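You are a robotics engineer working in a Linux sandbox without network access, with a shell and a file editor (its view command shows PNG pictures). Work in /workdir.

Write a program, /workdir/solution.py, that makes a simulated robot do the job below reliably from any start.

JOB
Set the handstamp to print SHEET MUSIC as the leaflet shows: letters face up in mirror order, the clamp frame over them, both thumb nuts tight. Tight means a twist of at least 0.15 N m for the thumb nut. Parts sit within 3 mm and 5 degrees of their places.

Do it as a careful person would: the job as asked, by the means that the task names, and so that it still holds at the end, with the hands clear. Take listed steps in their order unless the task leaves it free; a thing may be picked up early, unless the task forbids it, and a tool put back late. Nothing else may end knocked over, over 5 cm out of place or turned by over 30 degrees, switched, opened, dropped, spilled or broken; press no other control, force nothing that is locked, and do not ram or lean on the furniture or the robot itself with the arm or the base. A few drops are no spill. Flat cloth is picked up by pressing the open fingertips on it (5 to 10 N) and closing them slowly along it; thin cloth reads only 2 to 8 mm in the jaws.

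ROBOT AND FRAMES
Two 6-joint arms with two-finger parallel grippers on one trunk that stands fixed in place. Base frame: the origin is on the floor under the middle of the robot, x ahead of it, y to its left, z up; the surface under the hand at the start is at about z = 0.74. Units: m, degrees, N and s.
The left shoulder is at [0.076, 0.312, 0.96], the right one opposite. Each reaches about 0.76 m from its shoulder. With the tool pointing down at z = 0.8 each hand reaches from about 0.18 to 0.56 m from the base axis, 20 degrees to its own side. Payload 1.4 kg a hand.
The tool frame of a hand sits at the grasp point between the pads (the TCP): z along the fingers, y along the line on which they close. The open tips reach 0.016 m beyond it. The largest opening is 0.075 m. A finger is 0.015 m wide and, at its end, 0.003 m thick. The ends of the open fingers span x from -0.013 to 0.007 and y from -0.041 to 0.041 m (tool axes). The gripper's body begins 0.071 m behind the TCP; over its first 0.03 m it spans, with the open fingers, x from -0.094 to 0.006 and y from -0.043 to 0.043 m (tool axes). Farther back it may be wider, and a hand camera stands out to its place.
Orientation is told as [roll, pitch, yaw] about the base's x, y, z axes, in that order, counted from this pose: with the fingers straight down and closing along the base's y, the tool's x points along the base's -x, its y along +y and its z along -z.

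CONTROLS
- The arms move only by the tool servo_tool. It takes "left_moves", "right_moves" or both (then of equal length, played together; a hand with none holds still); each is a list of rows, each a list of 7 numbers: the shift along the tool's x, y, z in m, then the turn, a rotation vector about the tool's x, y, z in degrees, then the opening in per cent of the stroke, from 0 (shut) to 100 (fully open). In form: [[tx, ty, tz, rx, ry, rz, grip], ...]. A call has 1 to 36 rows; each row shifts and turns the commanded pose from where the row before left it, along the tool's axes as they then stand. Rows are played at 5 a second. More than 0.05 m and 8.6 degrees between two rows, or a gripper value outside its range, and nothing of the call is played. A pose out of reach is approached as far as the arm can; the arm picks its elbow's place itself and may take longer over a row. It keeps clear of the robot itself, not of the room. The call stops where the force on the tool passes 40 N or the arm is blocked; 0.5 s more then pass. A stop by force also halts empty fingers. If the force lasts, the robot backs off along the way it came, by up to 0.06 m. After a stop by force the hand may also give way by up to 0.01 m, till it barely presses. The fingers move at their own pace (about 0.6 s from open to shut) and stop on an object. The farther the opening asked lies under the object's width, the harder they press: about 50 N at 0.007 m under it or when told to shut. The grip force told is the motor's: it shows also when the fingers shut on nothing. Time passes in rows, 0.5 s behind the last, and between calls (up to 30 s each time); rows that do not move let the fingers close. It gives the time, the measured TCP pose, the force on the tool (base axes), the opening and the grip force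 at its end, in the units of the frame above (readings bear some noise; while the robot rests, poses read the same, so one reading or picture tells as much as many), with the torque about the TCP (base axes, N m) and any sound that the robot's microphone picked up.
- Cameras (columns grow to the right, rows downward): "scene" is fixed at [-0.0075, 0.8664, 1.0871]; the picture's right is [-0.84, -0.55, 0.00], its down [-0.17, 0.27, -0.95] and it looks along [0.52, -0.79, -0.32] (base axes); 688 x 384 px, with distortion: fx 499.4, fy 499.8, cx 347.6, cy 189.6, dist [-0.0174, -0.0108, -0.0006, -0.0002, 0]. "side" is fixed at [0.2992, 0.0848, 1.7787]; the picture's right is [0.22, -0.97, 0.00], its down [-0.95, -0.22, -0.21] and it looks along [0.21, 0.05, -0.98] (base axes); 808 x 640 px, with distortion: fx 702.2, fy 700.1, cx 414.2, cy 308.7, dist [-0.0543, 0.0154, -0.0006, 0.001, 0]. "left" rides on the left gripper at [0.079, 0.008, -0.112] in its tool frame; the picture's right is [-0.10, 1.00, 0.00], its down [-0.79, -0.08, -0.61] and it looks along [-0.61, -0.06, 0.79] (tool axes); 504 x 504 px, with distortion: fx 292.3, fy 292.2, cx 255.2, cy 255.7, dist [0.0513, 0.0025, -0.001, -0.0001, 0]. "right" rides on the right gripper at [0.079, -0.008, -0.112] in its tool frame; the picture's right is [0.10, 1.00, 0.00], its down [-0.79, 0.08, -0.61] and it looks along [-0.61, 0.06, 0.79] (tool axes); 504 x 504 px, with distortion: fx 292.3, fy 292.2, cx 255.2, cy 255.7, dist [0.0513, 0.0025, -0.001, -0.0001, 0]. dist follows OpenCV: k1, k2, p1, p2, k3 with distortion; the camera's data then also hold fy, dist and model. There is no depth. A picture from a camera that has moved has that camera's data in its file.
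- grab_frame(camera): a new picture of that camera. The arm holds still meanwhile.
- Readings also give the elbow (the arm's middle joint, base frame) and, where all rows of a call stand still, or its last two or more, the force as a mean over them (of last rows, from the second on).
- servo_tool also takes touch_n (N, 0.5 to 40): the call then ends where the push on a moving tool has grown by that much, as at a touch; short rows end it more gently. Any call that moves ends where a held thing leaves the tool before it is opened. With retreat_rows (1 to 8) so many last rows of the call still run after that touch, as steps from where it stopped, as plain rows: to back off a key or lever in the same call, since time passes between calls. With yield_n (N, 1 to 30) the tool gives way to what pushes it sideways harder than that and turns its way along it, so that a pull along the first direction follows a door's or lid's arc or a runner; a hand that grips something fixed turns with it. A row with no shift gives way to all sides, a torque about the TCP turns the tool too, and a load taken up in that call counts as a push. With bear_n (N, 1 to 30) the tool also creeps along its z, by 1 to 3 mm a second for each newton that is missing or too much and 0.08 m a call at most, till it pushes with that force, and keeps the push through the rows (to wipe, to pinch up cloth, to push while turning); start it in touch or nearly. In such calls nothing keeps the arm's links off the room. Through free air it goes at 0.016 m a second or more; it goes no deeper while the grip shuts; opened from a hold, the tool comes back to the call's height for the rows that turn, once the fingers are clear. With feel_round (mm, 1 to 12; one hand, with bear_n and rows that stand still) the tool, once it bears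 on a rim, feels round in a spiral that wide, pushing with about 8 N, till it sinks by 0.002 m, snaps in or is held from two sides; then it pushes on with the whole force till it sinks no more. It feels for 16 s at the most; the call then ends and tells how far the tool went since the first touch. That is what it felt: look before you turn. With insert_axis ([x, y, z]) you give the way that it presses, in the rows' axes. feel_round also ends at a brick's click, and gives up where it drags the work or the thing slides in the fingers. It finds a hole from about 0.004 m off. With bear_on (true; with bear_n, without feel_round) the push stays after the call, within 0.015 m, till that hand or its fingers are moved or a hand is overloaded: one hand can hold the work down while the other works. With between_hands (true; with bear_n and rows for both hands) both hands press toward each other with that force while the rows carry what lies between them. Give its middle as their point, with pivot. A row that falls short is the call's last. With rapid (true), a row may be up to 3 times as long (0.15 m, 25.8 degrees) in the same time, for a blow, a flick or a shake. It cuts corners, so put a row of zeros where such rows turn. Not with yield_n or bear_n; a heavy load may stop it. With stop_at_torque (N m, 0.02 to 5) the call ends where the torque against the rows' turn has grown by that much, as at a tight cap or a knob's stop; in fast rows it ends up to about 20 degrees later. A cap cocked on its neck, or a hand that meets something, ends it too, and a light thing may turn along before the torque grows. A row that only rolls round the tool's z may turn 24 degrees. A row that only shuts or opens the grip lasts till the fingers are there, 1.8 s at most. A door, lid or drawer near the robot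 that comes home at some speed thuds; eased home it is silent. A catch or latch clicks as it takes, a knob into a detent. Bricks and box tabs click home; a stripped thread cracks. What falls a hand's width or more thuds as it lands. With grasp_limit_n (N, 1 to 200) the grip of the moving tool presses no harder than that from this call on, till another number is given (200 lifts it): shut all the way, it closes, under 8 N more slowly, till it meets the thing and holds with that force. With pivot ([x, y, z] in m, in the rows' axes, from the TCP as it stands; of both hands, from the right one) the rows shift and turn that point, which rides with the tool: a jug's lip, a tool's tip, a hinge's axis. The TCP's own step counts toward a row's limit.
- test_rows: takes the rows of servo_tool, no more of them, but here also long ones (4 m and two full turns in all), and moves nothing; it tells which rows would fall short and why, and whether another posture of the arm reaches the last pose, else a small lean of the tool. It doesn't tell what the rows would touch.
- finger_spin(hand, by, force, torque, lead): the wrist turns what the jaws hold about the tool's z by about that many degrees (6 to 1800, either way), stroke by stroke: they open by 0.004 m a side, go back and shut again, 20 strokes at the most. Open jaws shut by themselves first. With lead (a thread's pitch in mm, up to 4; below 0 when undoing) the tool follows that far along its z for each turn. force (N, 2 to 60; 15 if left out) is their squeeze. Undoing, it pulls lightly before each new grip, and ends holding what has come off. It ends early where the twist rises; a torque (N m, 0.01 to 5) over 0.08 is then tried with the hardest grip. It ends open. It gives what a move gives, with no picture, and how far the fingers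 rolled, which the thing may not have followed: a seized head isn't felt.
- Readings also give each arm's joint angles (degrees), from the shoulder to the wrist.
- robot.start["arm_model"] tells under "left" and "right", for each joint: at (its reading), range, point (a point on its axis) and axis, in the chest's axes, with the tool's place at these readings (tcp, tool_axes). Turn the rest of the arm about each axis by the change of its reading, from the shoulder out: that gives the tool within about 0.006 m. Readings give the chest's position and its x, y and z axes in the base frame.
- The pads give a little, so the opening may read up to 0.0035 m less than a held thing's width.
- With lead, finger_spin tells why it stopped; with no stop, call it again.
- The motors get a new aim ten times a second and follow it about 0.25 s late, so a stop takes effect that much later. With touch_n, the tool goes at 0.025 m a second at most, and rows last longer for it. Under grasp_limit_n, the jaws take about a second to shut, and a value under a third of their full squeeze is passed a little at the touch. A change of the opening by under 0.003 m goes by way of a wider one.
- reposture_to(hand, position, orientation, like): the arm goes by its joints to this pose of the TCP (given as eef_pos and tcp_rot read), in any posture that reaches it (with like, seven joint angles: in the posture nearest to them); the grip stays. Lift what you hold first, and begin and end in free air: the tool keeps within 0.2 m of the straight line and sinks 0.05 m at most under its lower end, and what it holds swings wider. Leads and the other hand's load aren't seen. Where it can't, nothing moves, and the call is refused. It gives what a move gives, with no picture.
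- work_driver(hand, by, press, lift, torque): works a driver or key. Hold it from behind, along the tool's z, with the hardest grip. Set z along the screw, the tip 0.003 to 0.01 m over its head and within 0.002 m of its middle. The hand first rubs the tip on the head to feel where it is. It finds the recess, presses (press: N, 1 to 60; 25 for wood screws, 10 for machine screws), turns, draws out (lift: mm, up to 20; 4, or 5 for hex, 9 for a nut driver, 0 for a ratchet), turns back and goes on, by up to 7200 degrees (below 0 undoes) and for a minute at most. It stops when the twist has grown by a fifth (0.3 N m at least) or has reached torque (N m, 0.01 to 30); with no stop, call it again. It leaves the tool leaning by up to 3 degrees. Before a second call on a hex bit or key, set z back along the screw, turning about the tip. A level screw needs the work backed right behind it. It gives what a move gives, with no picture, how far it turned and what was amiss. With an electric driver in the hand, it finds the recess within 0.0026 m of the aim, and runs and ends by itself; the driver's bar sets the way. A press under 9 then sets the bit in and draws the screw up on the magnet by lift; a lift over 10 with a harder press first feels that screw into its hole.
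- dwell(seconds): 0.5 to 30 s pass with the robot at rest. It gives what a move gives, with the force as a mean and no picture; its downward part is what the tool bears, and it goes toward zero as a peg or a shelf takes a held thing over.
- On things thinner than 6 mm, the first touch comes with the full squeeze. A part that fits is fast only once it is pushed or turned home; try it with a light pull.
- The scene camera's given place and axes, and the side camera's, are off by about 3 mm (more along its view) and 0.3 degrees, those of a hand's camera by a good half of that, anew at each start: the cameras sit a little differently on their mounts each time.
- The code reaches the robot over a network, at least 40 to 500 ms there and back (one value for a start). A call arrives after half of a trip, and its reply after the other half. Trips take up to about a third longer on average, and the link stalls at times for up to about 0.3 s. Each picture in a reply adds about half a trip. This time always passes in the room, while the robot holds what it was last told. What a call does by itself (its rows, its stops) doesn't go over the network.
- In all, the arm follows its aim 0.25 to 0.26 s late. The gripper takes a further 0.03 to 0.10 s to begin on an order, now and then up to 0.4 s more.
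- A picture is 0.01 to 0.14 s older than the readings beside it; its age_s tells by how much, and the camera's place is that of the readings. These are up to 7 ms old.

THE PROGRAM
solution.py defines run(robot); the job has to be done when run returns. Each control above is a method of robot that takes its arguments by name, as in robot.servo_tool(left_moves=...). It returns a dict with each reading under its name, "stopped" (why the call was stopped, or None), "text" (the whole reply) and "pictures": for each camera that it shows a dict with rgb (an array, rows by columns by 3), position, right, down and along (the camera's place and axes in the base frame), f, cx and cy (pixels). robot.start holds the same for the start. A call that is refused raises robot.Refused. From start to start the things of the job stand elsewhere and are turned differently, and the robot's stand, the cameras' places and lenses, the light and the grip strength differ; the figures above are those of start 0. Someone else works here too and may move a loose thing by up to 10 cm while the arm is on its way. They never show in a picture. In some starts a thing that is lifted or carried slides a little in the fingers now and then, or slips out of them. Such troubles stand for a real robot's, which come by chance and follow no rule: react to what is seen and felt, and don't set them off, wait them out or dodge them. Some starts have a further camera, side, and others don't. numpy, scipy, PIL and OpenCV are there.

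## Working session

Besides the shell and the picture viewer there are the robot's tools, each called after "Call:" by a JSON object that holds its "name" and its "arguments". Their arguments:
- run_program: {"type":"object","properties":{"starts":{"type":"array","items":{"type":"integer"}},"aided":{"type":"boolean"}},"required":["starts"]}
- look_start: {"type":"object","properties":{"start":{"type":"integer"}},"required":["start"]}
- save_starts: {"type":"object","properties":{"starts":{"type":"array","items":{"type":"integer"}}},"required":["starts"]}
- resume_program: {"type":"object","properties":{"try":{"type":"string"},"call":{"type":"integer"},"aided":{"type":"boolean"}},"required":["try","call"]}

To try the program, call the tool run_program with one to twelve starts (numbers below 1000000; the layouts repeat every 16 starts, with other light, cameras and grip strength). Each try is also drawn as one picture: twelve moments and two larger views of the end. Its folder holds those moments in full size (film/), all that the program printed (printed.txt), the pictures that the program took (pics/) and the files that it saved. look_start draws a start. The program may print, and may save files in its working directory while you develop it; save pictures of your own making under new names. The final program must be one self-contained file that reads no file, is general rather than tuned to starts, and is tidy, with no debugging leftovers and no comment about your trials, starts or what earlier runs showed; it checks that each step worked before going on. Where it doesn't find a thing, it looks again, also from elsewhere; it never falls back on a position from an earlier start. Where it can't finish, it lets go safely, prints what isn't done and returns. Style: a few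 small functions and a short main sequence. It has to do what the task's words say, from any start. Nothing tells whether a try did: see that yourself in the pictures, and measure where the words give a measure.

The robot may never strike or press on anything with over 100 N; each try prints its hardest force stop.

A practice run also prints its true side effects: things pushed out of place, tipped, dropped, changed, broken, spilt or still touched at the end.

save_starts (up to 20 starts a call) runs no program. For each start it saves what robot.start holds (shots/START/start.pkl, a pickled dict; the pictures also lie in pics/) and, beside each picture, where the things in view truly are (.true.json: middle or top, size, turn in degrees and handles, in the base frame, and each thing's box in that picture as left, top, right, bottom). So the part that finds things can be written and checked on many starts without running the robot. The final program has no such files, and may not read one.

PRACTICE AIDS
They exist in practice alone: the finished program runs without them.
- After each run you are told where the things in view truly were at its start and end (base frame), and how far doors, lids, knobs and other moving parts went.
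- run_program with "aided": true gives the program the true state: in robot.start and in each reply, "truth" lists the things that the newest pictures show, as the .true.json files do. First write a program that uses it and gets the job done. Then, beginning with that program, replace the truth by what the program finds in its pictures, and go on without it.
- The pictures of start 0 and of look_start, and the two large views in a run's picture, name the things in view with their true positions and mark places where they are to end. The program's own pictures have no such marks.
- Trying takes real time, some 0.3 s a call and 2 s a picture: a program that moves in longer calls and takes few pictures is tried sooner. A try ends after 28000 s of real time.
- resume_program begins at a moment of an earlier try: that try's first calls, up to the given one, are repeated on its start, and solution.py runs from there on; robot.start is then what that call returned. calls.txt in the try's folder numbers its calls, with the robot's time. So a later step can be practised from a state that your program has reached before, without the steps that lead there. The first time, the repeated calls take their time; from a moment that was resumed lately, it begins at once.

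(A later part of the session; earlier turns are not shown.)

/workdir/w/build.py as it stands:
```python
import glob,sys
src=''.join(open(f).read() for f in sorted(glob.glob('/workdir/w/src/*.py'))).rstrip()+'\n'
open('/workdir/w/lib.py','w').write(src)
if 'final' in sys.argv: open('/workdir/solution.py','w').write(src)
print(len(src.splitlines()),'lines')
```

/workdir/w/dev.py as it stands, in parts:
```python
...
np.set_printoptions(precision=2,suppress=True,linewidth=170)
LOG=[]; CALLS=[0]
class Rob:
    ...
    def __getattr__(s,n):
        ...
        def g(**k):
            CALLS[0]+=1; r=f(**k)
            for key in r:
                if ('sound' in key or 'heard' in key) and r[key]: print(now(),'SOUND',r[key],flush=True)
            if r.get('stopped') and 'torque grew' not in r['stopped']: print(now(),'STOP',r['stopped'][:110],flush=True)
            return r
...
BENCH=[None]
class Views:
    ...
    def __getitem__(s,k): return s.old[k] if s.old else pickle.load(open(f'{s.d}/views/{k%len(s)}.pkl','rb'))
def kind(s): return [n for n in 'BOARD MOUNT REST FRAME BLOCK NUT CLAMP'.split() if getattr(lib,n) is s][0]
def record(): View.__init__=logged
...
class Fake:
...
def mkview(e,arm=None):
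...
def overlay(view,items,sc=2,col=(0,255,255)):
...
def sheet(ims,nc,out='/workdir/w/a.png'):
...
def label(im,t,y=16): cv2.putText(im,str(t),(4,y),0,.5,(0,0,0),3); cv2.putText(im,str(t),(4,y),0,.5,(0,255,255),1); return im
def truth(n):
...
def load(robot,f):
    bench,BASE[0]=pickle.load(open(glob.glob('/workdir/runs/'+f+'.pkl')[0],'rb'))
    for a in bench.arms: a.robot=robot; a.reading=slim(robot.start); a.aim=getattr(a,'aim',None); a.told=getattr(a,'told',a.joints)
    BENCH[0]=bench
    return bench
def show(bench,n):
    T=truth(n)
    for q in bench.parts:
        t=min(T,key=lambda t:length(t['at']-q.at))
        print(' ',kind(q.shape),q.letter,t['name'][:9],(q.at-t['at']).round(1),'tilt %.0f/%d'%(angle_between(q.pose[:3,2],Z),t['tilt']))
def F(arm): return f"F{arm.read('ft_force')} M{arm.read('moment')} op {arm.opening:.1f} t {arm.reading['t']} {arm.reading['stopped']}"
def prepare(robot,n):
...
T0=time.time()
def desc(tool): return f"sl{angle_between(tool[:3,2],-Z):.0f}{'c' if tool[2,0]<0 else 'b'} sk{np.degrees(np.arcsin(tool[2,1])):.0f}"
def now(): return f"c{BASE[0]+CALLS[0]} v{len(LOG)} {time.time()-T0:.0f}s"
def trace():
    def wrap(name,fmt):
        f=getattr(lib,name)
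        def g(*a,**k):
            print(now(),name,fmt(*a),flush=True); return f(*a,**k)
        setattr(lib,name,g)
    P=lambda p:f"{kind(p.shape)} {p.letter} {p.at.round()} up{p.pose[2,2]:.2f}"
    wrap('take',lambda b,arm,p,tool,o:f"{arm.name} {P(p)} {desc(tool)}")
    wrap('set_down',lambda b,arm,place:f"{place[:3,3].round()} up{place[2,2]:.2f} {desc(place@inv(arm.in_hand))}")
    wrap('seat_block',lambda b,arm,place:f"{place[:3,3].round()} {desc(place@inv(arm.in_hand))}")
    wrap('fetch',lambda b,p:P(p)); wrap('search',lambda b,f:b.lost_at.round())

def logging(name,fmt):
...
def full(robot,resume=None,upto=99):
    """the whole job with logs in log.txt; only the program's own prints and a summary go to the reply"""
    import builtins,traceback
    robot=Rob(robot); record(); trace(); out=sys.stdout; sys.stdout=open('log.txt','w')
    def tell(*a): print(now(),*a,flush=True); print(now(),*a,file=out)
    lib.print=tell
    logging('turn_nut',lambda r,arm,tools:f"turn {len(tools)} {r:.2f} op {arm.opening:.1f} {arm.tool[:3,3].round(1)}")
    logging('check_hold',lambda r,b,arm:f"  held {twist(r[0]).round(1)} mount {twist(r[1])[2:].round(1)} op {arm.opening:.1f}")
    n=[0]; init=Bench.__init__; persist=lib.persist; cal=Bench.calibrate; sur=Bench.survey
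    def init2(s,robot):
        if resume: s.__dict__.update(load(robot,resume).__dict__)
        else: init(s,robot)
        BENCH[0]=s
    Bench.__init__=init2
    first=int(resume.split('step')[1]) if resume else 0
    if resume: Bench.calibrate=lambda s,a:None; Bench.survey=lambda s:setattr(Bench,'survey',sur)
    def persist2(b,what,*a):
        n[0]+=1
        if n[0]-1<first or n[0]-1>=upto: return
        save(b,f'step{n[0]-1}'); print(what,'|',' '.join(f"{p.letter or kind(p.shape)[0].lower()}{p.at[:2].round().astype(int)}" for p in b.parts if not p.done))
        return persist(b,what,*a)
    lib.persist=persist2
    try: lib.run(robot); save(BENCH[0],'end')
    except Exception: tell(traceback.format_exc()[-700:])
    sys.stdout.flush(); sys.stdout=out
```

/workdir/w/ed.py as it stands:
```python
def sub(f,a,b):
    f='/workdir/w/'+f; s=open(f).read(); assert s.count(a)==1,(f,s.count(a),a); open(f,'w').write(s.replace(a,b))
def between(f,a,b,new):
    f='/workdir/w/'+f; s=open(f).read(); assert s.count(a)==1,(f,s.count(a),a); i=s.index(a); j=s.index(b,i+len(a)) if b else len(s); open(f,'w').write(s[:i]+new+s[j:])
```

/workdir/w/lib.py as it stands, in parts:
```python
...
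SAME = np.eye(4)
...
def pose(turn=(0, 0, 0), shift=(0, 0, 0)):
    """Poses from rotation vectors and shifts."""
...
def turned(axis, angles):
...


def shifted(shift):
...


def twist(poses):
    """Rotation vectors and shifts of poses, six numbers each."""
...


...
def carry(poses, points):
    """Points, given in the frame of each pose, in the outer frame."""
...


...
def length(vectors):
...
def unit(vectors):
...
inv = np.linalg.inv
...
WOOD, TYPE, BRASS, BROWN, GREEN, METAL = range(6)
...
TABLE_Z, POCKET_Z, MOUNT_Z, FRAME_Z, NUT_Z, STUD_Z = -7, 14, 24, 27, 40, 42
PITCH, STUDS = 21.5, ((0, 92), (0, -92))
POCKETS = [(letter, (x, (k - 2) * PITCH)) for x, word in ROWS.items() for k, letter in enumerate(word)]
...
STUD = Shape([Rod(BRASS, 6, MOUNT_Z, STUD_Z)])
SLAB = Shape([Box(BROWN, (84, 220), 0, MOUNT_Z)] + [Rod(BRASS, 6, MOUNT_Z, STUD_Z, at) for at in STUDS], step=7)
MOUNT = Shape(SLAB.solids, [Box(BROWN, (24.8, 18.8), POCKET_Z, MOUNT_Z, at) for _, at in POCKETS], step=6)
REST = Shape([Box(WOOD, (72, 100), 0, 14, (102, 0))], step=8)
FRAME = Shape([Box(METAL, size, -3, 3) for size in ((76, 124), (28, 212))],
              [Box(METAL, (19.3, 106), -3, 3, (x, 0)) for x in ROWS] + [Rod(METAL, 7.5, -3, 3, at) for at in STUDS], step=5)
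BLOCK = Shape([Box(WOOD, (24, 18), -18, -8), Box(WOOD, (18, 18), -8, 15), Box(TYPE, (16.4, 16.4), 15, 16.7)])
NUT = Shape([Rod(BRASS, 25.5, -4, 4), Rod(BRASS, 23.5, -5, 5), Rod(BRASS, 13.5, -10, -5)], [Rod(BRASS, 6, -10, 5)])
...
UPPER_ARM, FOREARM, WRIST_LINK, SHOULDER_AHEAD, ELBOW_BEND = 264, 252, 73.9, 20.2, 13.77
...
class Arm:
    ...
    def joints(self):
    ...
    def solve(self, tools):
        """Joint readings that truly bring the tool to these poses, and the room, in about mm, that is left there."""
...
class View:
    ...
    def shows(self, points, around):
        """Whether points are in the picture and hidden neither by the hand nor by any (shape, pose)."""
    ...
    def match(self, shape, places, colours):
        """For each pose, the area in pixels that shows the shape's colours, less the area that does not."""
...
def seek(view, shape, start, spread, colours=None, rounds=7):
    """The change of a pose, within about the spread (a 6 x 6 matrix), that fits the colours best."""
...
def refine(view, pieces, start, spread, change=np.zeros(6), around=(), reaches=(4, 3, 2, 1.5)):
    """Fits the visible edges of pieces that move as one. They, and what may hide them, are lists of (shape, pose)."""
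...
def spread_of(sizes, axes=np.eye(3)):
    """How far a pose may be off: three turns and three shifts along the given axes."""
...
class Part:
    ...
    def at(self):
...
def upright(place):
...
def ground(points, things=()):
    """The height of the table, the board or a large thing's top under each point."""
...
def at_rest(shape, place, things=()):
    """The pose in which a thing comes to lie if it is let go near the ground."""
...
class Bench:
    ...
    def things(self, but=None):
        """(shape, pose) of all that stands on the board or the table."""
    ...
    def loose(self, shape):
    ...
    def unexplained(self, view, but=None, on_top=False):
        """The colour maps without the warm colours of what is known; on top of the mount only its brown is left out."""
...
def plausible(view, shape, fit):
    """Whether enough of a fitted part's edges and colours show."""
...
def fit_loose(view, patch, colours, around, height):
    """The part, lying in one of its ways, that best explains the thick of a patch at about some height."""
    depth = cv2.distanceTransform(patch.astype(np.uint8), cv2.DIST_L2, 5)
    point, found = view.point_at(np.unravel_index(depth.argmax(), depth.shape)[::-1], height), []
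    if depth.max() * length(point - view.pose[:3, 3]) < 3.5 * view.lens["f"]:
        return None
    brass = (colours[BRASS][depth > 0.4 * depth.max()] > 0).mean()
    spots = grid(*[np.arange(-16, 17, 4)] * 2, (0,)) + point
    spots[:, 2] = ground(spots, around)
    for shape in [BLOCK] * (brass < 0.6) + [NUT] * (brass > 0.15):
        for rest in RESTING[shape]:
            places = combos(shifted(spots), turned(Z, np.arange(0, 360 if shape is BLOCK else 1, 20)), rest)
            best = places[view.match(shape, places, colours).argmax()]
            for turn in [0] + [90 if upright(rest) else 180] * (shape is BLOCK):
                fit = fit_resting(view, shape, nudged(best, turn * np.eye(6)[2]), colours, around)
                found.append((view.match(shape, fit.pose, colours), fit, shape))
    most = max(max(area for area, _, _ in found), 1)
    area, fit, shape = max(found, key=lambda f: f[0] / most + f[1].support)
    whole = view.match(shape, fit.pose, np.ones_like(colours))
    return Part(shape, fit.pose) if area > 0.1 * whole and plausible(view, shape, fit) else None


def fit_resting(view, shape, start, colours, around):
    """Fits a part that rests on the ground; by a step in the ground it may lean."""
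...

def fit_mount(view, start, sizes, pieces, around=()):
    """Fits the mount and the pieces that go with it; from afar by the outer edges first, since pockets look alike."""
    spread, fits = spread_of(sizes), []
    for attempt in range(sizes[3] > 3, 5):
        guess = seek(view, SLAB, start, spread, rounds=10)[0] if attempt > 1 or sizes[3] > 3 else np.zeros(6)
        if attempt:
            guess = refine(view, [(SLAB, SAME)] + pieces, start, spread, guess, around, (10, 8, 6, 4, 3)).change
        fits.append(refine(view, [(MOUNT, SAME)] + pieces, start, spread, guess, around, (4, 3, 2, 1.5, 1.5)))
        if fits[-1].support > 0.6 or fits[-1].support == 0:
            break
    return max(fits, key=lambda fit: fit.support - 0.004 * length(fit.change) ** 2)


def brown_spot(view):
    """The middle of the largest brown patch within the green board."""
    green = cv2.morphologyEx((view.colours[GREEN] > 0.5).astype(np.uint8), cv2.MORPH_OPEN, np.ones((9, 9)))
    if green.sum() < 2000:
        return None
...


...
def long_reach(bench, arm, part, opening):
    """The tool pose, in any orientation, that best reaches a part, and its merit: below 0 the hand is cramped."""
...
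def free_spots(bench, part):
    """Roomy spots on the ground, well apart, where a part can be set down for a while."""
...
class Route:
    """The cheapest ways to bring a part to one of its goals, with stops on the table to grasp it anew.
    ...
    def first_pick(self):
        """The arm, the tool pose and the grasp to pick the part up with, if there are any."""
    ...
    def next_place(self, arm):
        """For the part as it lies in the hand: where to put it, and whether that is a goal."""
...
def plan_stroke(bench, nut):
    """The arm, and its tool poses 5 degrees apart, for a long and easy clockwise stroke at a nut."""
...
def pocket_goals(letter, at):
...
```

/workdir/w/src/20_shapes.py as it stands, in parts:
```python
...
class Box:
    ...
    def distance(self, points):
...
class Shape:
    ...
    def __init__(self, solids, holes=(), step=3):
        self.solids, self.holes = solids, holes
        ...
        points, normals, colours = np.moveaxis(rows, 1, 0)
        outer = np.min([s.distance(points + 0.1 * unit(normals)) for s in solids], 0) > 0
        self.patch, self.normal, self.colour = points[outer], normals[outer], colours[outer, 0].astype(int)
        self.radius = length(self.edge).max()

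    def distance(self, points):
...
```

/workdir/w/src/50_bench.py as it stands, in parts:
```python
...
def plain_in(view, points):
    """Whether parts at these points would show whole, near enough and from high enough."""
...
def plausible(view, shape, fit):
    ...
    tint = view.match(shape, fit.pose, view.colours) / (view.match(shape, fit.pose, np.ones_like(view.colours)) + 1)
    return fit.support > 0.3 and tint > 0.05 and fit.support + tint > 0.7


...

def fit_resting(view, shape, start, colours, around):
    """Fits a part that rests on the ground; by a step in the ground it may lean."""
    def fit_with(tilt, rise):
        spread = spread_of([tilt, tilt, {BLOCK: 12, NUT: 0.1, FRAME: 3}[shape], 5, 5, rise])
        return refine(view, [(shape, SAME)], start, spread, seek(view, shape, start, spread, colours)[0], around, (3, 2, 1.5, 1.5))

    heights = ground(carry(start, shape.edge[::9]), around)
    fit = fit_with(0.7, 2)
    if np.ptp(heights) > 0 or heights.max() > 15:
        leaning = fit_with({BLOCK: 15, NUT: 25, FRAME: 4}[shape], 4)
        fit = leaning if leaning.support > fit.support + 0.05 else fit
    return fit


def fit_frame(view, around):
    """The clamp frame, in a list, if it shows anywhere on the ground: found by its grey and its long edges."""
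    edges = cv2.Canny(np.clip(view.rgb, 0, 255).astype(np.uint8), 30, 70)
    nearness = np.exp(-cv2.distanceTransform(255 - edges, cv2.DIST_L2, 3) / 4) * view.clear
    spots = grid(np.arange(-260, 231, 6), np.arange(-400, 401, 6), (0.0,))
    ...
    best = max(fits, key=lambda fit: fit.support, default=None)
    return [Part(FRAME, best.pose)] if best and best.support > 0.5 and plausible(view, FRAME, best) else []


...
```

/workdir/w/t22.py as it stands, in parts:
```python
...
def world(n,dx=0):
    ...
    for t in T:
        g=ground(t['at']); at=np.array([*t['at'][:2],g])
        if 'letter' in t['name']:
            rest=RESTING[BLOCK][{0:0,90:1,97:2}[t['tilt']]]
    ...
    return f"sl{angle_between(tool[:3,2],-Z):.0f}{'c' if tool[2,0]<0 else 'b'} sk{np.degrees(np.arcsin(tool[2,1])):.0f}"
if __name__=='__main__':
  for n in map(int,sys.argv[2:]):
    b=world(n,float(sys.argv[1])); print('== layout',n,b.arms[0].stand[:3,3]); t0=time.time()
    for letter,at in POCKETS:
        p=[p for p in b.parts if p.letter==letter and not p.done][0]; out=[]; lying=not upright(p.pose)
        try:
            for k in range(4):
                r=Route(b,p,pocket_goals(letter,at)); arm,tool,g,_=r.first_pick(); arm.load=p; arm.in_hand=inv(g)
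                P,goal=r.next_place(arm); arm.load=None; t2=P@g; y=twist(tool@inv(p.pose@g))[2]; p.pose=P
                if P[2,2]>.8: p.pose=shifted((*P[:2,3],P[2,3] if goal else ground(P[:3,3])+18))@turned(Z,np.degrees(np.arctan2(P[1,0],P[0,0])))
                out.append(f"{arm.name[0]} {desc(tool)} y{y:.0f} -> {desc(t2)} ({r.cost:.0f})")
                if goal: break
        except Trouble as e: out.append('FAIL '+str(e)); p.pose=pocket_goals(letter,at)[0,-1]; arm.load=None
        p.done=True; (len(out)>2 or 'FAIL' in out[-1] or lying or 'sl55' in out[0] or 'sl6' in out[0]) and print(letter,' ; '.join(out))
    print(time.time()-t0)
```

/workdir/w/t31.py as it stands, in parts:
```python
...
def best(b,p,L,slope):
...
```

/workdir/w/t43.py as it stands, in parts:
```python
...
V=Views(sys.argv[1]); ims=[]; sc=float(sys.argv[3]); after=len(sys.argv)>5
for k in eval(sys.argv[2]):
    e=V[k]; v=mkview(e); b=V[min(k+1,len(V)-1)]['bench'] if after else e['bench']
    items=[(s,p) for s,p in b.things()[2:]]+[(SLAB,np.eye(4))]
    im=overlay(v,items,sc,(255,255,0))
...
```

```bash
cd /workdir/w; python3 - <<'E'
from ed import *
f='dev.py'
sub(f,"'BOARD MOUNT REST FRAME BLOCK NUT CLAMP'","'BOARD MOUNT REST FRAME BLOCK NUT STUD SLAB'")
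sub(f,'''            for key in r:
                if ('sound' in key or 'heard' in key) and r[key]: print(now(),'SOUND',r[key],flush=True)
''','''            for l in r.get('text','').splitlines():
                if any(w in l for w in ('thud','click','crack','sound','heard')): print(now(),'SOUND',l[:120],flush=True)
            if 'truth' in r: TRUTH[0]=r['truth']
''')
sub(f,"LOG=[]; CALLS=[0]","LOG=[]; CALLS=[0]; TRUTH=[None]")
sub(f,'''    BENCH[0]=bench
    return bench''','''    BENCH[0]=bench
    return modern(bench)
def modern(b):
    if not hasattr(b,'mount'):
        b.mount=SAME; b.parts=[b.frame]+b.parts
        for a in b.arms: a.mishaps=[]
    for a in b.arms: a.still=False
    return b''')
sub(f,'''    logging('check_hold',lambda r,b,arm:f"  held {twist(r[0]).round(1)} mount {twist(r[1])[2:].round(1)} op {arm.opening:.1f}")
''','''    logging('check_hold',lambda r,b,arm:f"  held {twist(inv(r.mount)@arm.tool@arm.in_hand).round(1)} mount {twist(r.mount)[2:].round(1)} {'R' if r.registered else '-'} op {arm.opening:.1f}")
    logging('dip',lambda r,arm,mount,place,stages:len(stages)>1 and f"  dip {r.round(1)}")
    logging('reads_right',lambda r,view,letter,place:not r and f"  unread {letter}")
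    logging('fit_mount',lambda r,*a:0<r.support<0.5 and f"  weak mount {r.support:.2f} {twist(r.pose).round(1)}")
''')
sub(f,'''    wrap('fetch',''','''    wrap('seat_frame',lambda b,arm,place:desc(place@inv(arm.in_hand))); wrap('start_nut',lambda b,arm,place:desc(place@inv(arm.in_hand)))
    wrap('fetch',''')
sub(f,'''print(now(),name,fmt(*a),flush=True); return f(*a,**k)''','''print(now(),name,fmt(*a),' '.join(f"{x.name[0]}{x.joints[2]-ELBOW_BEND:.0f}" for x in a if isinstance(x,Arm) and 0),flush=True); return f(*a,**k)''')
sub('t43.py',"b=V[min(k+1,len(V)-1)]['bench'] if after else e['bench']","b=modern(V[min(k+1,len(V)-1)]['bench'] if after else e['bench'])")
sub('t43.py',"[(SLAB,np.eye(4))]","[(SLAB,b.mount)]")
between('t22.py',"        g=ground(t['at'])","        if 'letter'","        g=ground(t['at'][None])[0]; at=np.array([*t['at'][:2],g])\n")
between('t22.py',"def desc(tool)","",'''if __name__=='__main__':
  for n in map(int,sys.argv[1:]):
    b=world(n); print('== layout',n,b.arms[0].stand[:3,3]); t0=time.time(); allo=[]
    jobs=[(l,pocket_goals(l,at)) for l,at in POCKETS]+[('F',np.array([shifted(np.outer((56, 40), Z)) @ turned(Z, turn) for turn in (0, 180)]))]+[('N',shifted(np.array([*at,NUT_Z]) + np.outer((20, 6), Z))[None]) for at in STUDS]
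    for letter,goals in jobs:
        p=b.loose(FRAME)[0] if letter=='F' else min(b.loose(NUT),key=lambda p:length(p.at-goals[0,-1,:3,3])) if letter=='N' else [p for p in b.parts if p.letter==letter and not p.done][0]; out=[]
        try:
            for k in range(5):
                r=Route(b,p,goals); first=r.first_pick()
                if not first:
                    m=max(long_reach(b,a,p,44 if p.shape is NUT or upright(p.pose) else 58)[0] for a in b.arms); out.append(f'fetch{m:.0f}'); p.pose=at_rest(p.shape,free_spots(b,p)[0]@shifted(-p.at)@p.pose); continue
                arm,tool,g=first; arm.load=p; arm.in_hand=inv(g)
                P,goal=r.next_place(arm); arm.load=None; t2=P@g; p.pose=P if goal else at_rest(p.shape,P)
                e=lambda T:f"{arm.solve(T)[0][2]-ELBOW_BEND:.0f}"
                out.append(f"{arm.name[0]}{desc(tool).split()[0][2:]}/{e(tool)}>{desc(t2).split()[0][2:]}/{e(t2)}")
                if goal: break
        except Trouble as e: out.append('FAIL '+str(e)); p.pose=goals[0,-1]; arm.load=None
        if letter=='F': p.pose=shifted(27*Z)
        p.done=True; allo.append(letter+':'+','.join(out))
        if letter=='N':
            p.pose=shifted((*p.at[:2],NUT_Z)); a,s=plan_stroke(b,p); allo.append(f"st{a.name[0]}{len(s)}{desc(s[0]).split()[0]}/{(a.solve(s)[0][:,2]-ELBOW_BEND).min():.0f}")
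    print(' '.join(allo),round(time.time()-t0),flush=True)
''')
E
export OMP_NUM_THREADS=1; (python3 t22.py 0 1 2 3 4 5 6 7 > /tmp/p1.txt 2>&1 &  python3 t22.py 8 9 10 11 12 13 14 15 > /tmp/p2.txt 2>&1; wait); cat /tmp/p1.txt /tmp/p2.txt
```

```text
== layout 0 [-425.  150.  213.]
S:r40c/100>40c/34 H:l10b/31>10b/64 E:l24c/23>5c/59 E:l5c/41>5c/61 T:l0c/114>0c/65 M:l20b/54>54c/106,l0c/47>0c/46 U:r0c/42>0c/90,l5b/66>5b/77 S:l5b/96>5b/79 I:l3b/99>3b/56,l27b/72>54c/106,l0c/47>0c/78 C:l29c/19>25c/68 F:l8c/46>0c/74 N:l0c/77>0c/54 stl33sl0c/54 N:r40c/35>40c/74 stl33sl10c/45 23
== layout 1 [-475.  300.  213.]
S:r15b/81>15b/29 H:l45c/107>45c/30 E:l40c/85>40c/27 E:fetch5,l0c/46>0c/115,l20b/78>20b/29 T:l22b/43>15b/29 M:l30c/117>30c/39 U:r20c/41>20c/31 S:r26c/25>25c/32 I:l25c/109>25c/39 C:l40c/41>40c/58 F:r22b/22>15b/48 N:l9b/62>5b/29 stl33sl20c/29 N:r5b/61>5b/42 str33sl20c/29 6
== layout 2 [-425.  250.  213.]
S:r25c/40>25c/47 H:l20c/103>20c/40 E:r0c/83>0c/77,l10b/70>10b/55 E:l10b/80>10b/58 T:l5b/112>5b/58 M:l40c/31>34b/64,l10c/62>10c/39 U:r0c/58>0c/74,r15c/90>15c/34 S:r20c/56>20c/34 I:l10b/57>10b/73 C:r29c/44>25c/24 F:l11b/40>8b/71 N:r35c/65>35c/37 stl33sl0c/41 N:l20c/61>20c/38 str33sl10c/40 13
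== layout 3 [-425.  200.  213.]
S:r30c/58>30c/37 H:l5b/58>5b/56 E:r35c/43>35c/116,l5b/67>5b/59 E:l5b/116>5b/61 T:l5b/69>5b/63 M:l5c/92>5c/49 U:r25c/85>25c/32 S:r15c/40>15c/91,l5b/56>5b/74 I:l5b/100>5b/76 C:l0c/71>0c/76 F:l8c/42>0c/71 N:l0c/40>0c/72 stl33sl0c/49 N:r10b/139>10b/39 stl33sl20c/32 6
== layout 4 [-475.  100.  213.]
S:l5b/60>5b/39 H:l0c/76>0c/39 E:l25c/30>20c/28 E:l20c/113>20c/42 T:l41c/36>40c/42 M:l0c/52>0c/45 U:l0c/107>0c/60 S:r0c/44>0c/52,l0c/73>0c/61 I:l5c/71>5c/61 C:l45c/25>45c/106,l0c/59>0c/63 F:l16c/36>0c/53 N:l5c/71>5c/40 stl33sl10c/53 N:fetch6,l5b/52>5b/45 stl33sl20c/33 7
== layout 5 [-425.  300.  213.]
S:r15c/103>15c/42 H:r22c/42>15c/29 E:r15c/36>15c/93,r20c/107>20c/30 E:l20c/41>20c/38 T:l25c/47>25c/49 M:l38c/25>30c/53 U:l46c/36>45c/73 S:r10c/64>10c/36 I:l20c/108>20c/57 C:r15c/79>15c/26 F:l17b/38>15b/70 N:l0c/72>0c/54 stl33sl10c/53 N:l30c/63>30c/43 str33sl10c/53 3
== layout 6 [-475.  200.  213.]
S:l20c/59>20c/30 H:l35c/70>35c/38 E:r0c/67>0c/49,l5b/66>5b/31 E:l5b/65>5b/35 T:fetch10,r30b/73>44c/126,l5b/60>5b/38 M:l46c/39>45c/88 U:r15c/39>15c/94,l5b/60>5b/51 S:r35c/112>39b/80,l5b/69>5b/54 I:l40c/37>40c/64 C:l2b/70>2b/60,l27b/58>54c/113,l5b/46>5b/59 F:l16c/32>0c/50 N:l5b/37>5b/54 stl33sl10c/46 N:fetch7,l20b/60>20b/35 stl25sl30c/25 41
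== layout 7 [-425.  150.  213.]
S:l5c/43>5c/43 H:l20c/46>20c/59 E:l47c/27>45c/70 E:l0c/78>0c/63 T:l0c/50>0c/65 M:l0c/101>0c/46 U:l25c/43>25c/77 S:r13b/31>10b/91,l5b/56>5b/79 I:l35c/31>39b/63,l0c/86>0c/78 C:l20c/125>20c/79 F:l8c/46>0c/74 N:l10c/93>10c/72 stl33sl0c/54 N:l20c/33>20c/64 stl33sl10c/45 11
== layout 8 [-475.  250.  213.]
S:r5c/59>5c/106,l35b/49>55c/47 H:l20b/77>20b/31 E:r55c/20>55c/56,l15b/75>15b/30 E:l35c/107>35c/36 T:l35c/46>35c/39 M:l25c/46>25c/35 U:l55c/17>55c/102,l20b/90>20b/54 S:l10b/75>10b/50 I:l20c/40>20c/45 C:l28b/26>15b/59 F:l18b/28>8b/49 N:l8c/101>0c/45 stl33sl10c/38 N:r10b/41>10b/36 str29sl30c/26 12
== layout 9 [-425.  250.  213.]
S:r20c/82>20c/36 H:l20c/118>20c/40 E:l15b/32>15b/58 E:l35c/33>35c/62 T:l5b/42>5b/58 M:l10c/47>10c/93,l35b/58>55c/84 U:r28c/34>15c/34 S:r20c/49>20c/34 I:l10b/41>10b/73 C:r25c/100>25c/24 F:l11b/40>8b/71 N:l0c/88>0c/65 stl33sl0c/41 N:r5b/40>5b/47 str33sl10c/40 8
== layout 10 [-425.  150.  213.]
S:l20c/37>20c/56 H:l42c/43>39b/95,l5b/114>5b/62 E:r0c/95>0c/90,l5b/66>5b/64 E:l20c/114>20c/63 T:l20c/98>20c/65 M:l0c/116>0c/46 U:r10c/37>10c/92,l5b/78>5b/77 S:l5b/55>5b/79 I:l0c/92>0c/78 C:l55c/32>55c/82 F:l8c/46>0c/74 N:l0c/41>0c/73 stl33sl0c/54 N:l13c/35>10c/45 stl33sl10c/45 10
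== layout 11 [-425.  350.  213.]
S:r5c/57>5c/39 H:l35c/35>35c/31 E:l0c/60>0c/82,r10c/48>10c/32 E:l30c/107>30c/38 T:l20c/40>20c/67,r20c/94>20c/33 M:fetch9,l30b/91>44c/118,r0c/85>0c/43 U:r17b/29>5b/39 S:r0c/65>0c/39 I:l20c/85>20c/43 C:r35b/103>55c/42,r10c/48>10c/39 F:r11b/40>8b/71 N:l0c/65>0c/45 stl33sl10c/40 N:r0c/89>0c/55 str33sl0c/41 27
== layout 12 [-475.  300.  213.]
S:r25c/72>25c/39 H:l25b/30>25b/24 E:r9c/89>5c/73,l30b/79>60c/50 E:l40c/123>40c/33 T:l22b/50>59c/117,l15b/38>15b/29 M:l34c/25>30c/39 U:l57c/23>55c/63 S:l32b/105>49c/107,l25c/63>25c/32 I:l25c/87>25c/39 C:r0c/68>0c/73,l15b/41>15b/53 F:r22b/22>15b/48 N:l20c/39>20c/53 stl33sl20c/29 N:r50c/30>50c/99 str33sl20c/29 23
== layout 13 [-425.  200.  213.]
S:r35c/56>35c/36 H:l0c/44>0c/52 E:r35c/28>35c/116,l5b/51>5b/59 E:l0c/75>0c/72,l30b/50>60c/73 T:l5b/121>5b/63 M:l17c/43>5c/45 U:l20c/110>20c/68 S:l30c/45>30c/77 I:l5b/56>5b/76 C:r5c/40>5c/79,l5b/79>5b/78 F:l8c/42>0c/71 N:l0c/107>0c/49 stl33sl0c/49 N:fetch7,r5b/91>5b/38 stl33sl20c/32 14
== layout 14 [-475.  200.  213.]
S:l20c/59>20c/30 H:fetch10,l30b/104>60c/53 E:l24b/26>5b/30 E:l25c/81>25c/35 T:l50c/26>50c/91,l5b/83>5b/38 M:l15c/89>15c/35 U:r31c/33>30c/72,l5b/83>5b/51 S:r9b/30>5b/75,l5b/67>5b/54 I:l5b/57>5b/57 C:l45c/29>45c/66 F:l16c/32>0c/50 N:l40c/35>40c/96 stl33sl10c/46 N:l25c/92>25c/43 stl25sl30c/25 14
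== layout 15 [-425.  200.  213.]
S:r30c/40>30c/37 H:l5b/49>5b/56 E:r50c/31>50c/46 E:l5b/118>5b/61 T:l41c/29>40c/69 M:l20b/91>20b/77 U:r25c/87>25c/32 S:l5b/42>5b/74 I:l5b/94>5b/76 C:l0c/68>0c/76 F:l8c/42>0c/71 N:l0c/97>0c/49 stl33sl0c/49 N:l15c/100>15c/41 stl33sl20c/32 4
```

```bash
cd /workdir; grep "== step[89]" runs/033_start3/log.txt; cat > stub.py <<'E'
import sys
open('/workdir/solution.py','w').write(f"""import os; os.environ['OMP_NUM_THREADS']='1'; os.environ['OPENBLAS_NUM_THREADS']='1'
import sys; sys.path.insert(0,'/workdir/w')
from dev import *
def run(robot): full(robot{''.join(','+a for a in sys.argv[1:])})
""")
E
python3 stub.py "resume='033_start3/step8'" upto=13
```

```text
== step8 call 281 t 593.1 cpu 50
== step9 call 299 t 629.5 cpu 53
```

Call:
{"name": "resume_program", "arguments": {"try": "033_start3", "call": 281}}

```text
start 3: the program ran to its end; ended at 599 s after 3 calls; force stops 0; side effects: none; picture: runs/037_start3/film.png
truly, at the start (base frame, m): letter s block middle [0.535, -0.057, 0.765], turned -102.0 degrees; letter h block middle [0.452, 0.444, 0.765], turned 63.0 degrees; letter e block middle [0.628, -0.095, 0.765], turned 25.0 degrees; letter e block middle [0.28, 0.245, 0.758], turned 156.0 degrees; letter t block middle [0.432, 0.382, 0.765], turned 172.0 degrees; letter m block middle [0.409, 0.182, 0.765], turned 59.0 degrees; letter u block middle [0.521, -0.259, 0.765], turned -176.0 degrees; letter s block middle [0.574, -0.231, 0.765], turned -141.0 degrees; letter i block middle [0.343, 0.361, 0.758], turned 161.0 degrees; letter c block middle [0.385, 0.064, 0.758], turned -177.0 degrees; clamp frame middle [0.587, 0.1, 0.764], turned -90.0 degrees; thumb nut middle [0.562, 0.241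, 0.754], turned 115.0 degrees; thumb nut middle [0.235, -0.203, 0.747], turned -84.0 degrees; stamp mount middle [0.485, 0.1, 0.768], turned -90.0 degrees; stamp project board middle [0.515, 0.1, 0.743], turned -90.0 degrees; frame rest middle [0.587, 0.1, 0.754], turned -90.0 degrees
truly, at the end (base frame, m): letter s block middle [0.465, 0.099, 0.779], turned -90.0 degrees; letter h block middle [0.505, 0.077, 0.779], turned 90.0 degrees; letter e block middle [0.504, 0.12, 0.779], turned -90.0 degrees; letter e block middle [0.505, 0.098, 0.779], turned -89.0 degrees; letter t block middle [0.504, 0.141, 0.779], turned -90.0 degrees; letter m block middle [0.464, 0.055, 0.779], turned -90.0 degrees; letter u block middle [0.465, 0.077, 0.779], turned -90.0 degrees; letter s block middle [0.505, 0.056, 0.779], turned -90.0 degrees; letter i block middle [0.343, 0.361, 0.758], turned 161.0 degrees; letter c block middle [0.385, 0.064, 0.758], turned -177.0 degrees; clamp frame middle [0.587, 0.1, 0.764], turned -90.0 degrees; thumb nut middle [0.562, 0.241, 0.754], turned 115.0 degrees; thumb nut middle [0.235, -0.203, 0.747], turned -84.0 degrees; closet door middle [0.227, -0.716, 1.056], slid to 0.88 (shut 0.0, open 0.88); stamp mount middle [0.484, 0.098, 0.768], turned -90.0 degrees; stamp project board middle [0.515, 0.1, 0.743], turned -90.0 degrees
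truly, parts that move: closet door slides from 0 (shut) to 880 (open) mm: 880 at the start, 880 to 880 on the way, 880 at the end
c284 v1 656s ~~~^^^^^^^^^^^^^^^^^^^^^^^^^^^^^^^^^^^^^^^^^^^^^^^^^^^^^^^^^
  File "/workdir/w/lib.py", line 778, in look_at
    return self.look(arm)
           ~~~~~~~~~^^^^^
  File "/workdir/w/lib.py", line 750, in look
    self.register(view)
    ~~~~~~~~~~~~~^^^^^^
  File "/workdir/w/lib.py", line 759, in register
    fit = fit_mount(view, self.mount, doubt * np.array([0.4, 0.4, 0.5, 2.5, 2.5, 2]), pieces, around + [(REST, SAME)])
  File "/workdir/w/dev.py", line 125, in g
    r=f(*a,**k); t=fmt(r,*a)
  File "/workdir/w/lib.py", line 999, in fit_mount
    for attempt in range(sizes[3] > 3, 5):
                   ~~~~~^^^^^^^^^^^^^^^^^
TypeError: 'numpy.bool' object cannot be interpreted as an integer
```

```bash
cd /workdir/w; python3 - <<'E'
from ed import *
f='src/50_bench.py'
between(f,'def fit_mount(','def brown_spot(','''def fit_mount(view, start, sizes, pieces, around=()):
    """Fits the mount and the pieces that go with it; in doubt by the outer edges first, since pockets look alike."""
    spread, fits = spread_of(sizes), []
    for attempt in range(2 if sizes[3] > 3 else 0, 5):
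        guess = seek(view, SLAB, start, spread, rounds=10)[0] if attempt > 1 else np.zeros(6)
        if attempt:
            guess = refine(view, [(SLAB, SAME)] + pieces, start, spread, guess, around, (10, 8, 6, 4, 3)).change
        fits.append(refine(view, [(MOUNT, SAME)] + pieces, start, spread, guess, around, (4, 3, 2, 1.5, 1.5)))
        if fits[-1].support > 0.6 or fits[-1].support == 0:
            break
    return max(fits, key=lambda fit: fit.support - 0.004 * length(fit.change) ** 2)


''')
sub(f,'brass = (colours[BRASS][depth > 0.4 * depth.max()] > 0).mean()','brass = float((colours[BRASS][depth > 0.4 * depth.max()] > 0).mean())')
E
python3 build.py; cat > t50.py <<'E'
"""offline: refit statistics on saved views (true parts vs empty places), letters read on the mount"""
from dev import *
import lib
rng=np.random.default_rng(1); P=[];N=[];R=[]
for s in map(int,sys.argv[2:]):
    V=Views(f'{sys.argv[1]}_start{s}'); T=truth(s)
    for k in range(30,len(V),3):
        e=V[k]; b=modern(e['bench']); v=mkview(e); v.arm.load=None
        for p in b.parts:
            if p in [a.load for a in b.arms]: continue
            if p.done:
                continue
            if min(length((t['at']-p.at)[:2]) for t in T)>5 or length(p.at-v.pose[:3,3])>330: continue
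            for neg in (0,1):
                pose0=p.pose if not neg else shifted(unit(rng.normal(size=3)*(1,1,0))*rng.uniform(35,100))@p.pose
                if neg and p.shape is not FRAME and min(length((q.at-pose0[:3,3])[:2]) for q in b.parts)<35: continue
                ar=b.things(p)
                if v.shows(carry(pose0,p.shape.edge),ar).mean()<(0.25 if p.shape is FRAME else 0.6): continue
                f=fit_resting(v,p.shape,pose0,b.unexplained(v,p,True),ar)
                tint=v.match(p.shape,f.pose,v.colours)/(v.match(p.shape,f.pose,np.ones_like(v.colours))+1)
                (N if neg else P).append((kind(p.shape),f.support,tint,s,k,plausible(v,p.shape,f)))
for name,L in (('pos',P),('neg',N)):
    for kd in ('BLOCK','NUT','FRAME'):
        A=np.array([l[1:] for l in L if l[0]==kd],float)
        print(name,kd,len(A),'ok %.2f'%A[:,-1].mean(),'sup',np.percentile(A[:,0],[0,5,25,50,95,100]),'tint',np.percentile(A[:,1],[0,5,25,50,95,100]))
        print('    odd',[(int(a[2]),int(a[3]),round(float(a[0]),2),round(float(a[1]),2)) for a in A if bool(a[-1])!=(name=='pos')][:9])
E
export OMP_NUM_THREADS=1; time (python3 t50.py 033 2 3 6 9 > /tmp/p1.txt 2>&1 &  python3 t50.py 033 1 4 7 11 > /tmp/p2.txt 2>&1; wait); cat /tmp/p1.txt /tmp/p2.txt
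```

```text
1634 lines
pos BLOCK 51 ok 0.96 sup [0.01 0.51 0.58 0.63 0.72 0.81] tint [-0.97  0.27  0.42  0.57  0.93  0.95]
    odd [(2, 60, 0.01, -0.97), (2, 132, 0.55, 0.14)]
pos NUT 35 ok 0.94 sup [0.27 0.52 0.6  0.64 0.73 0.75] tint [-0.14  0.17  0.8   0.9   0.96  0.97]
    odd [(6, 150, 0.27, 0.1), (9, 84, 0.67, -0.14)]
pos FRAME 37 ok 0.49 sup [0.16 0.19 0.34 0.44 0.78 0.82] tint [-0.13  0.06  0.12  0.23  0.4   0.5 ]
    odd [(2, 51, 0.38, 0.05), (2, 84, 0.2, 0.37), (2, 87, 0.35, 0.34), (3, 51, 0.2, 0.25), (3, 57, 0.41, 0.23), (3, 60, 0.36, 0.13), (3, 63, 0.16, 0.16), (6, 39, 0.44, 0.2), (6, 42, 0.18, 0.31)]
neg BLOCK 47 ok 0.02 sup [0.   0.   0.   0.03 0.27 0.44] tint [-0.97 -0.96 -0.83 -0.75 -0.24  0.75]
    odd [(3, 69, 0.41, 0.75)]
neg NUT 31 ok 0.00 sup [0.   0.   0.   0.06 0.18 0.27] tint [-1. -1. -1. -1. -0.  0.]
    odd []
neg FRAME 35 ok 0.00 sup [0.04 0.06 0.12 0.18 0.37 0.47] tint [-0.85 -0.36  0.    0.13  0.72  0.97]
    odd []
pos BLOCK 70 ok 0.96 sup [0.13 0.45 0.54 0.6  0.71 0.75] tint [0.11 0.3  0.56 0.66 0.85 0.9 ]
    odd [(4, 42, 0.13, 0.7), (7, 111, 0.52, 0.11), (7, 117, 0.53, 0.13)]
pos NUT 36 ok 1.00 sup [0.31 0.37 0.51 0.55 0.74 0.76] tint [0.26 0.54 0.82 0.91 0.97 0.98]
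    odd []
pos FRAME 29 ok 0.28 sup [0.28 0.29 0.36 0.46 0.7  0.73] tint [-0.    0.03  0.05  0.12  0.42  0.44]
    odd [(1, 42, 0.59, 0.04), (1, 60, 0.58, 0.05), (4, 57, 0.35, 0.2), (4, 87, 0.5, 0.11), (4, 90, 0.57, -0.0), (4, 93, 0.52, 0.09), (7, 42, 0.37, 0.2), (7, 66, 0.28, 0.34), (7, 75, 0.3, 0.36)]
neg BLOCK 61 ok 0.08 sup [0.   0.   0.   0.03 0.36 0.65] tint [-0.98 -0.92 -0.83 -0.67  0.71  0.76]
    odd [(1, 69, 0.39, 0.49), (4, 45, 0.57, 0.75), (4, 66, 0.3, 0.73), (7, 45, 0.65, 0.71), (11, 51, 0.35, 0.76)]
neg NUT 20 ok 0.00 sup [0.   0.   0.   0.07 0.17 0.18] tint [-1.   -1.   -1.   -1.   -0.58 -0.42]
    odd []
neg FRAME 22 ok 0.00 sup [0.06 0.08 0.1  0.14 0.35 0.51] tint [-0.49 -0.48 -0.    0.17  0.39  0.52]
    odd []
real	0m50.177s
user	1m33.013s
sys	0m0.517s
```

```bash
cd /workdir/w; cat > t51.py <<'E'
from dev import *
ims=[]
for s,k in eval(sys.argv[1]):
    e=Views(f'033_start{s}')[k]; b=modern(e['bench']); v=mkview(e); p=b.loose(FRAME)[0]
    f=fit_resting(v,FRAME,p.pose,b.unexplained(v,p,True),b.things(p)); print(s,k,twist(inv(p.pose)@f.pose).round(1),round(f.support,2))
    ims.append(label(overlay(v,[(FRAME,f.pose)],1,(255,255,0))[:340],f"{s} {k}"))
    ims.append(cv2.cvtColor(((v.colours[METAL]+1)*127).astype(np.uint8),cv2.COLOR_GRAY2BGR)[:340])
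sheet(ims,4)
E
OMP_NUM_THREADS=1 python3 t51.py "[(3,51),(2,84),(4,90),(6,42),(1,42),(7,66)]"
```

```text
3 51 [  0.1  -0.5   0.1   1.1 -16.   -1.4] 0.49
2 84 [ 0.2 -0.3 -4.6 15.2  0.7  0.2] 0.09
4 90 [-0.5 -0.   5.   1.6  4.7  1.2] 0.29
6 42 [ 0.5 -0.8 -3.5 -1.1  5.3  2.7] 0.17
1 42 [ -0.6  -0.6  -0.3   2.  -11.    0.7] 0.51
7 66 [ 0.1 -5.5  0.1  0.3 -3.7  1.2] 0.34
```

View /workdir/w/a.png

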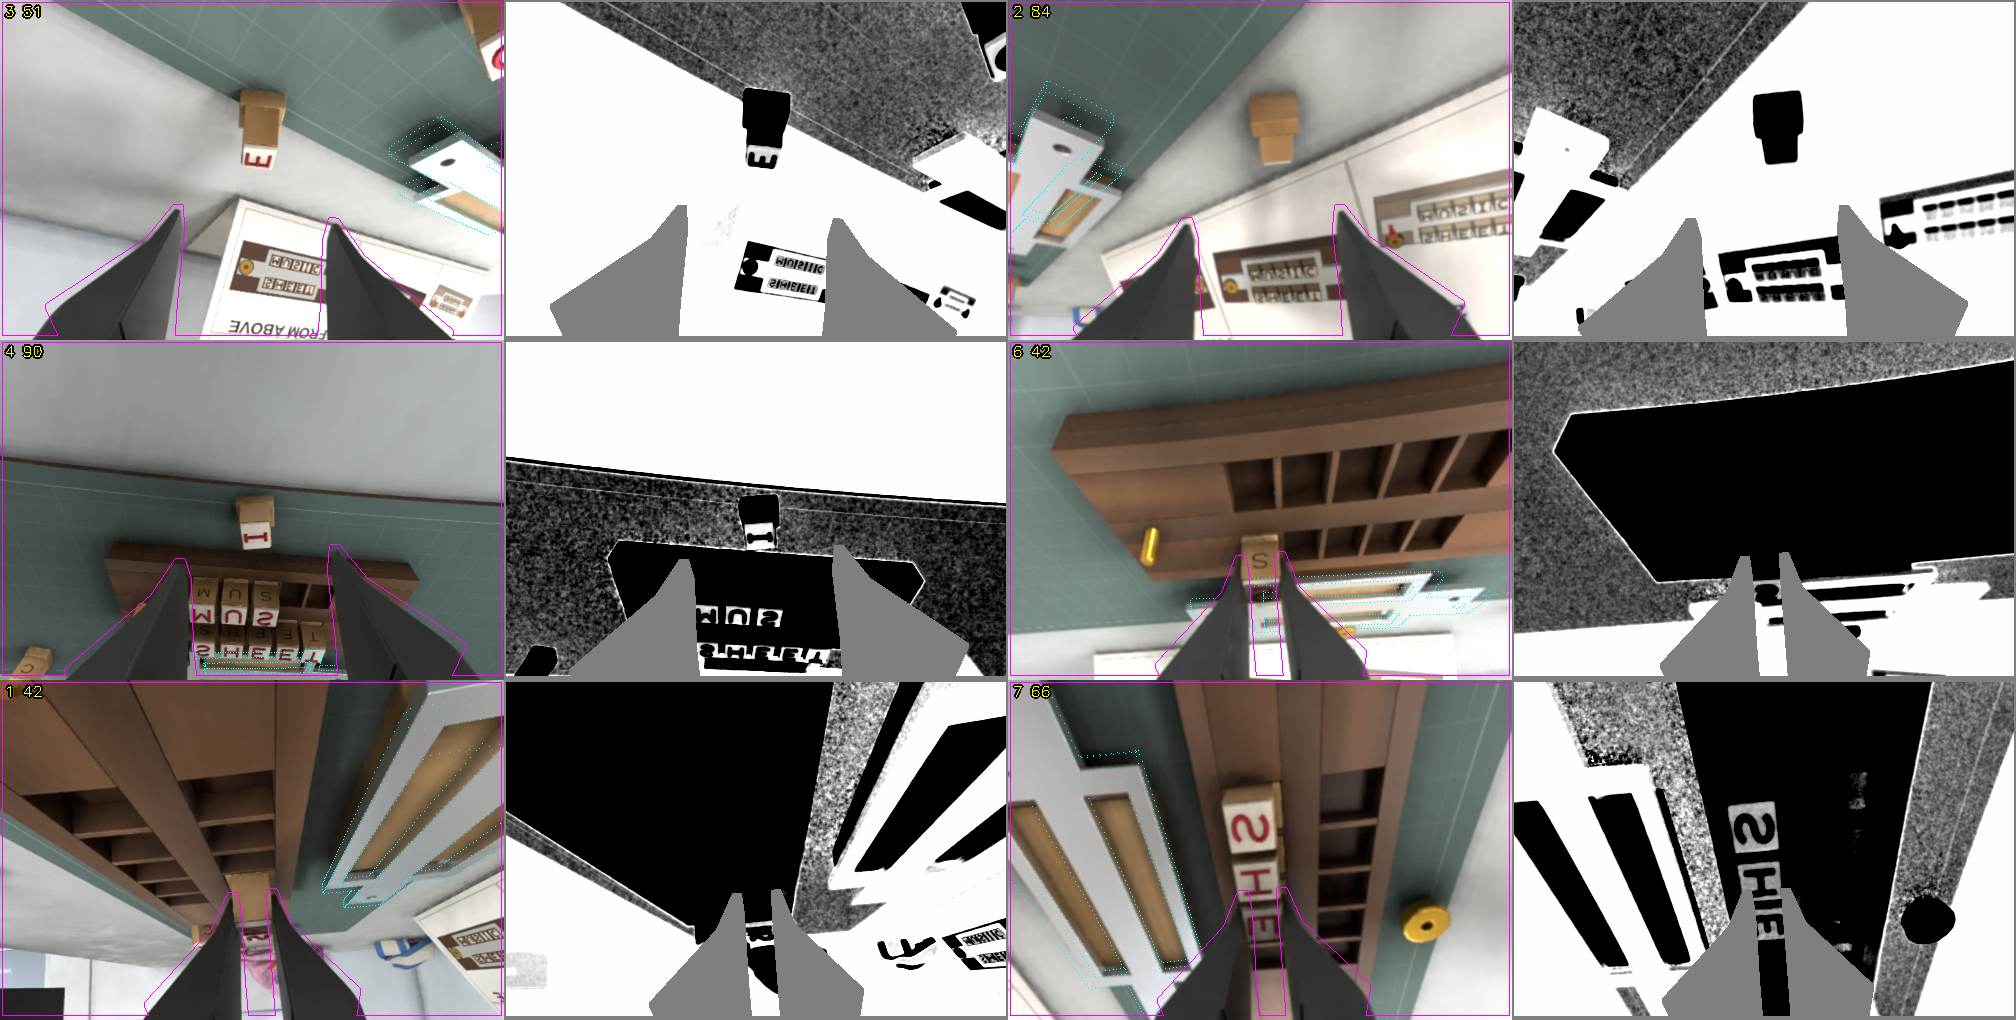

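```bash
cd /workdir/w; python3 - <<'E'
from ed import *
sub('src/20_shapes.py','''        outer = np.min([s.distance(points + 0.1 * unit(normals)) for s in solids], 0) > 0
''','''        outer = (self.distance(points + 0.1 * unit(normals)) > 0) & (self.distance(points - 0.1 * unit(normals)) < 0)
''')
f='src/50_bench.py'
between(f,'def fit_resting(','def fit_frame(','''def fit_resting(view, shape, start, colours, around):
    """Fits a part that rests on the ground; by a step in the ground it may lean."""
    def fit_with(tilt, rise):
        spread = spread_of([tilt, tilt, {BLOCK: 12, NUT: 0.1, FRAME: 3}[shape], 5, 5, rise])
        fits = [refine(view, [(shape, SAME)], start, spread, seek(view, shape, start, spread, colours)[0], around, (3, 2, 1.5, 1.5))]
        if shape is FRAME:      # its grey is much like the table's, so its edges get a try of their own
            fits.append(refine(view, [(shape, SAME)], start, spread, np.zeros(6), around, (8, 6, 4, 3, 2, 1.5, 1.5)))
        return max(fits, key=lambda fit: fit.support)

    heights = ground(carry(start, shape.edge[::9]), around)
    fit = fit_with(0.7, 2)
    if np.ptp(heights) > 0 or heights.max() > 15:
        leaning = fit_with({BLOCK: 15, NUT: 25, FRAME: 4}[shape], 4)
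        fit = leaning if leaning.support > fit.support + 0.05 else fit
    return fit


''')
sub(f,'return fit.support > 0.3 and tint > 0.05 and fit.support + tint > 0.7','return fit.support > (0.5 if shape is FRAME else 0.3) and tint > -0.2 and fit.support + tint / 2 > 0.55')
E
python3 build.py; export OMP_NUM_THREADS=1; time (python3 t50.py 033 2 3 6 9 > /tmp/p1.txt 2>&1 &  python3 t50.py 033 1 4 7 11 > /tmp/p2.txt 2>&1; wait); cat /tmp/p1.txt /tmp/p2.txt | grep -A1 FRAME
cat > t52.py <<'E'
"""offline: fit_frame without a prior, and reads_right, on saved views"""
from dev import *
for s in map(int,sys.argv[2:]):
    V=Views(f'{sys.argv[1]}_start{s}'); out=[]
    for k in list(range(2,34,3)):
        e=V[k]; b=modern(e['bench']); v=mkview(e); p=b.loose(FRAME)[0]
        t=time.time(); r=fit_frame(v,b.things(p)); plain=plain_in(v,p.at[None])[0]
        out.append(f"{k}{'+' if plain else '-'}:{length((r[0].at-p.at)).round() if r else None}")
    print(s,' '.join(out),round(time.time()-t,1))
E
python3 t52.py 033 2 3 6 9 11
```

```text
1637 lines
pos FRAME 37 ok 0.92 sup [0.13 0.34 0.66 0.7  0.8  0.82] tint [-0.55  0.14  0.33  0.57  0.96  1.  ]
    odd [(2, 84, 0.13, 0.16), (2, 87, 0.34, 0.61), (6, 87, 0.31, -0.55)]
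--
neg FRAME 35 ok 0.03 sup [0.13 0.13 0.2  0.25 0.46 0.51] tint [-0.87 -0.63 -0.08  0.09  0.7   0.97]
    odd [(3, 42, 0.51, 0.62)]
--
pos FRAME 29 ok 1.00 sup [0.62 0.63 0.66 0.69 0.81 0.85] tint [0.06 0.07 0.16 0.41 0.88 0.93]
    odd []
--
neg FRAME 22 ok 0.00 sup [0.05 0.12 0.17 0.23 0.5  0.51] tint [-0.8  -0.57 -0.06  0.17  0.42  0.55]
    odd []
2 2+:2.0 5+:1.0 8-:3.0 11+:2.0 14-:None 17+:2.0 20-:None 23-:None 26-:None 29-:None 32-:None 2.5
3 2+:1.0 5+:0.0 8+:1.0 11+:2.0 14+:3.0 17+:2.0 20+:2.0 23-:None 26-:None 29-:None 32-:None 2.7
6 2+:3.0 5+:3.0 8+:2.0 11+:1.0 14-:1.0 17+:4.0 20+:3.0 23-:None 26+:3.0 29-:None 32-:None 2.4
9 2+:2.0 5-:1.0 8+:1.0 11+:5.0 14+:2.0 17+:1.0 20-:None 23-:None 26-:None 29+:2.0 32+:2.0 2.5
11 2+:69.0 5-:None 8+:4.0 11+:3.0 14+:3.0 17+:1.0 20-:2.0 23+:3.0 26-:None 29-:None 32-:None 3.4
real	0m43.707s
user	1m19.521s
sys	0m0.435s
```

```bash
cd /workdir/w; python3 - <<'E'
from ed import *
f='src/50_bench.py'
sub(f,'(0.5 if shape is FRAME else 0.3)','(0.55 if shape is FRAME else 0.3)')
sub(f,'if best and best.support > 0.5 and plausible','if best and plausible')
E
python3 build.py
```

```text
1637 lines
```

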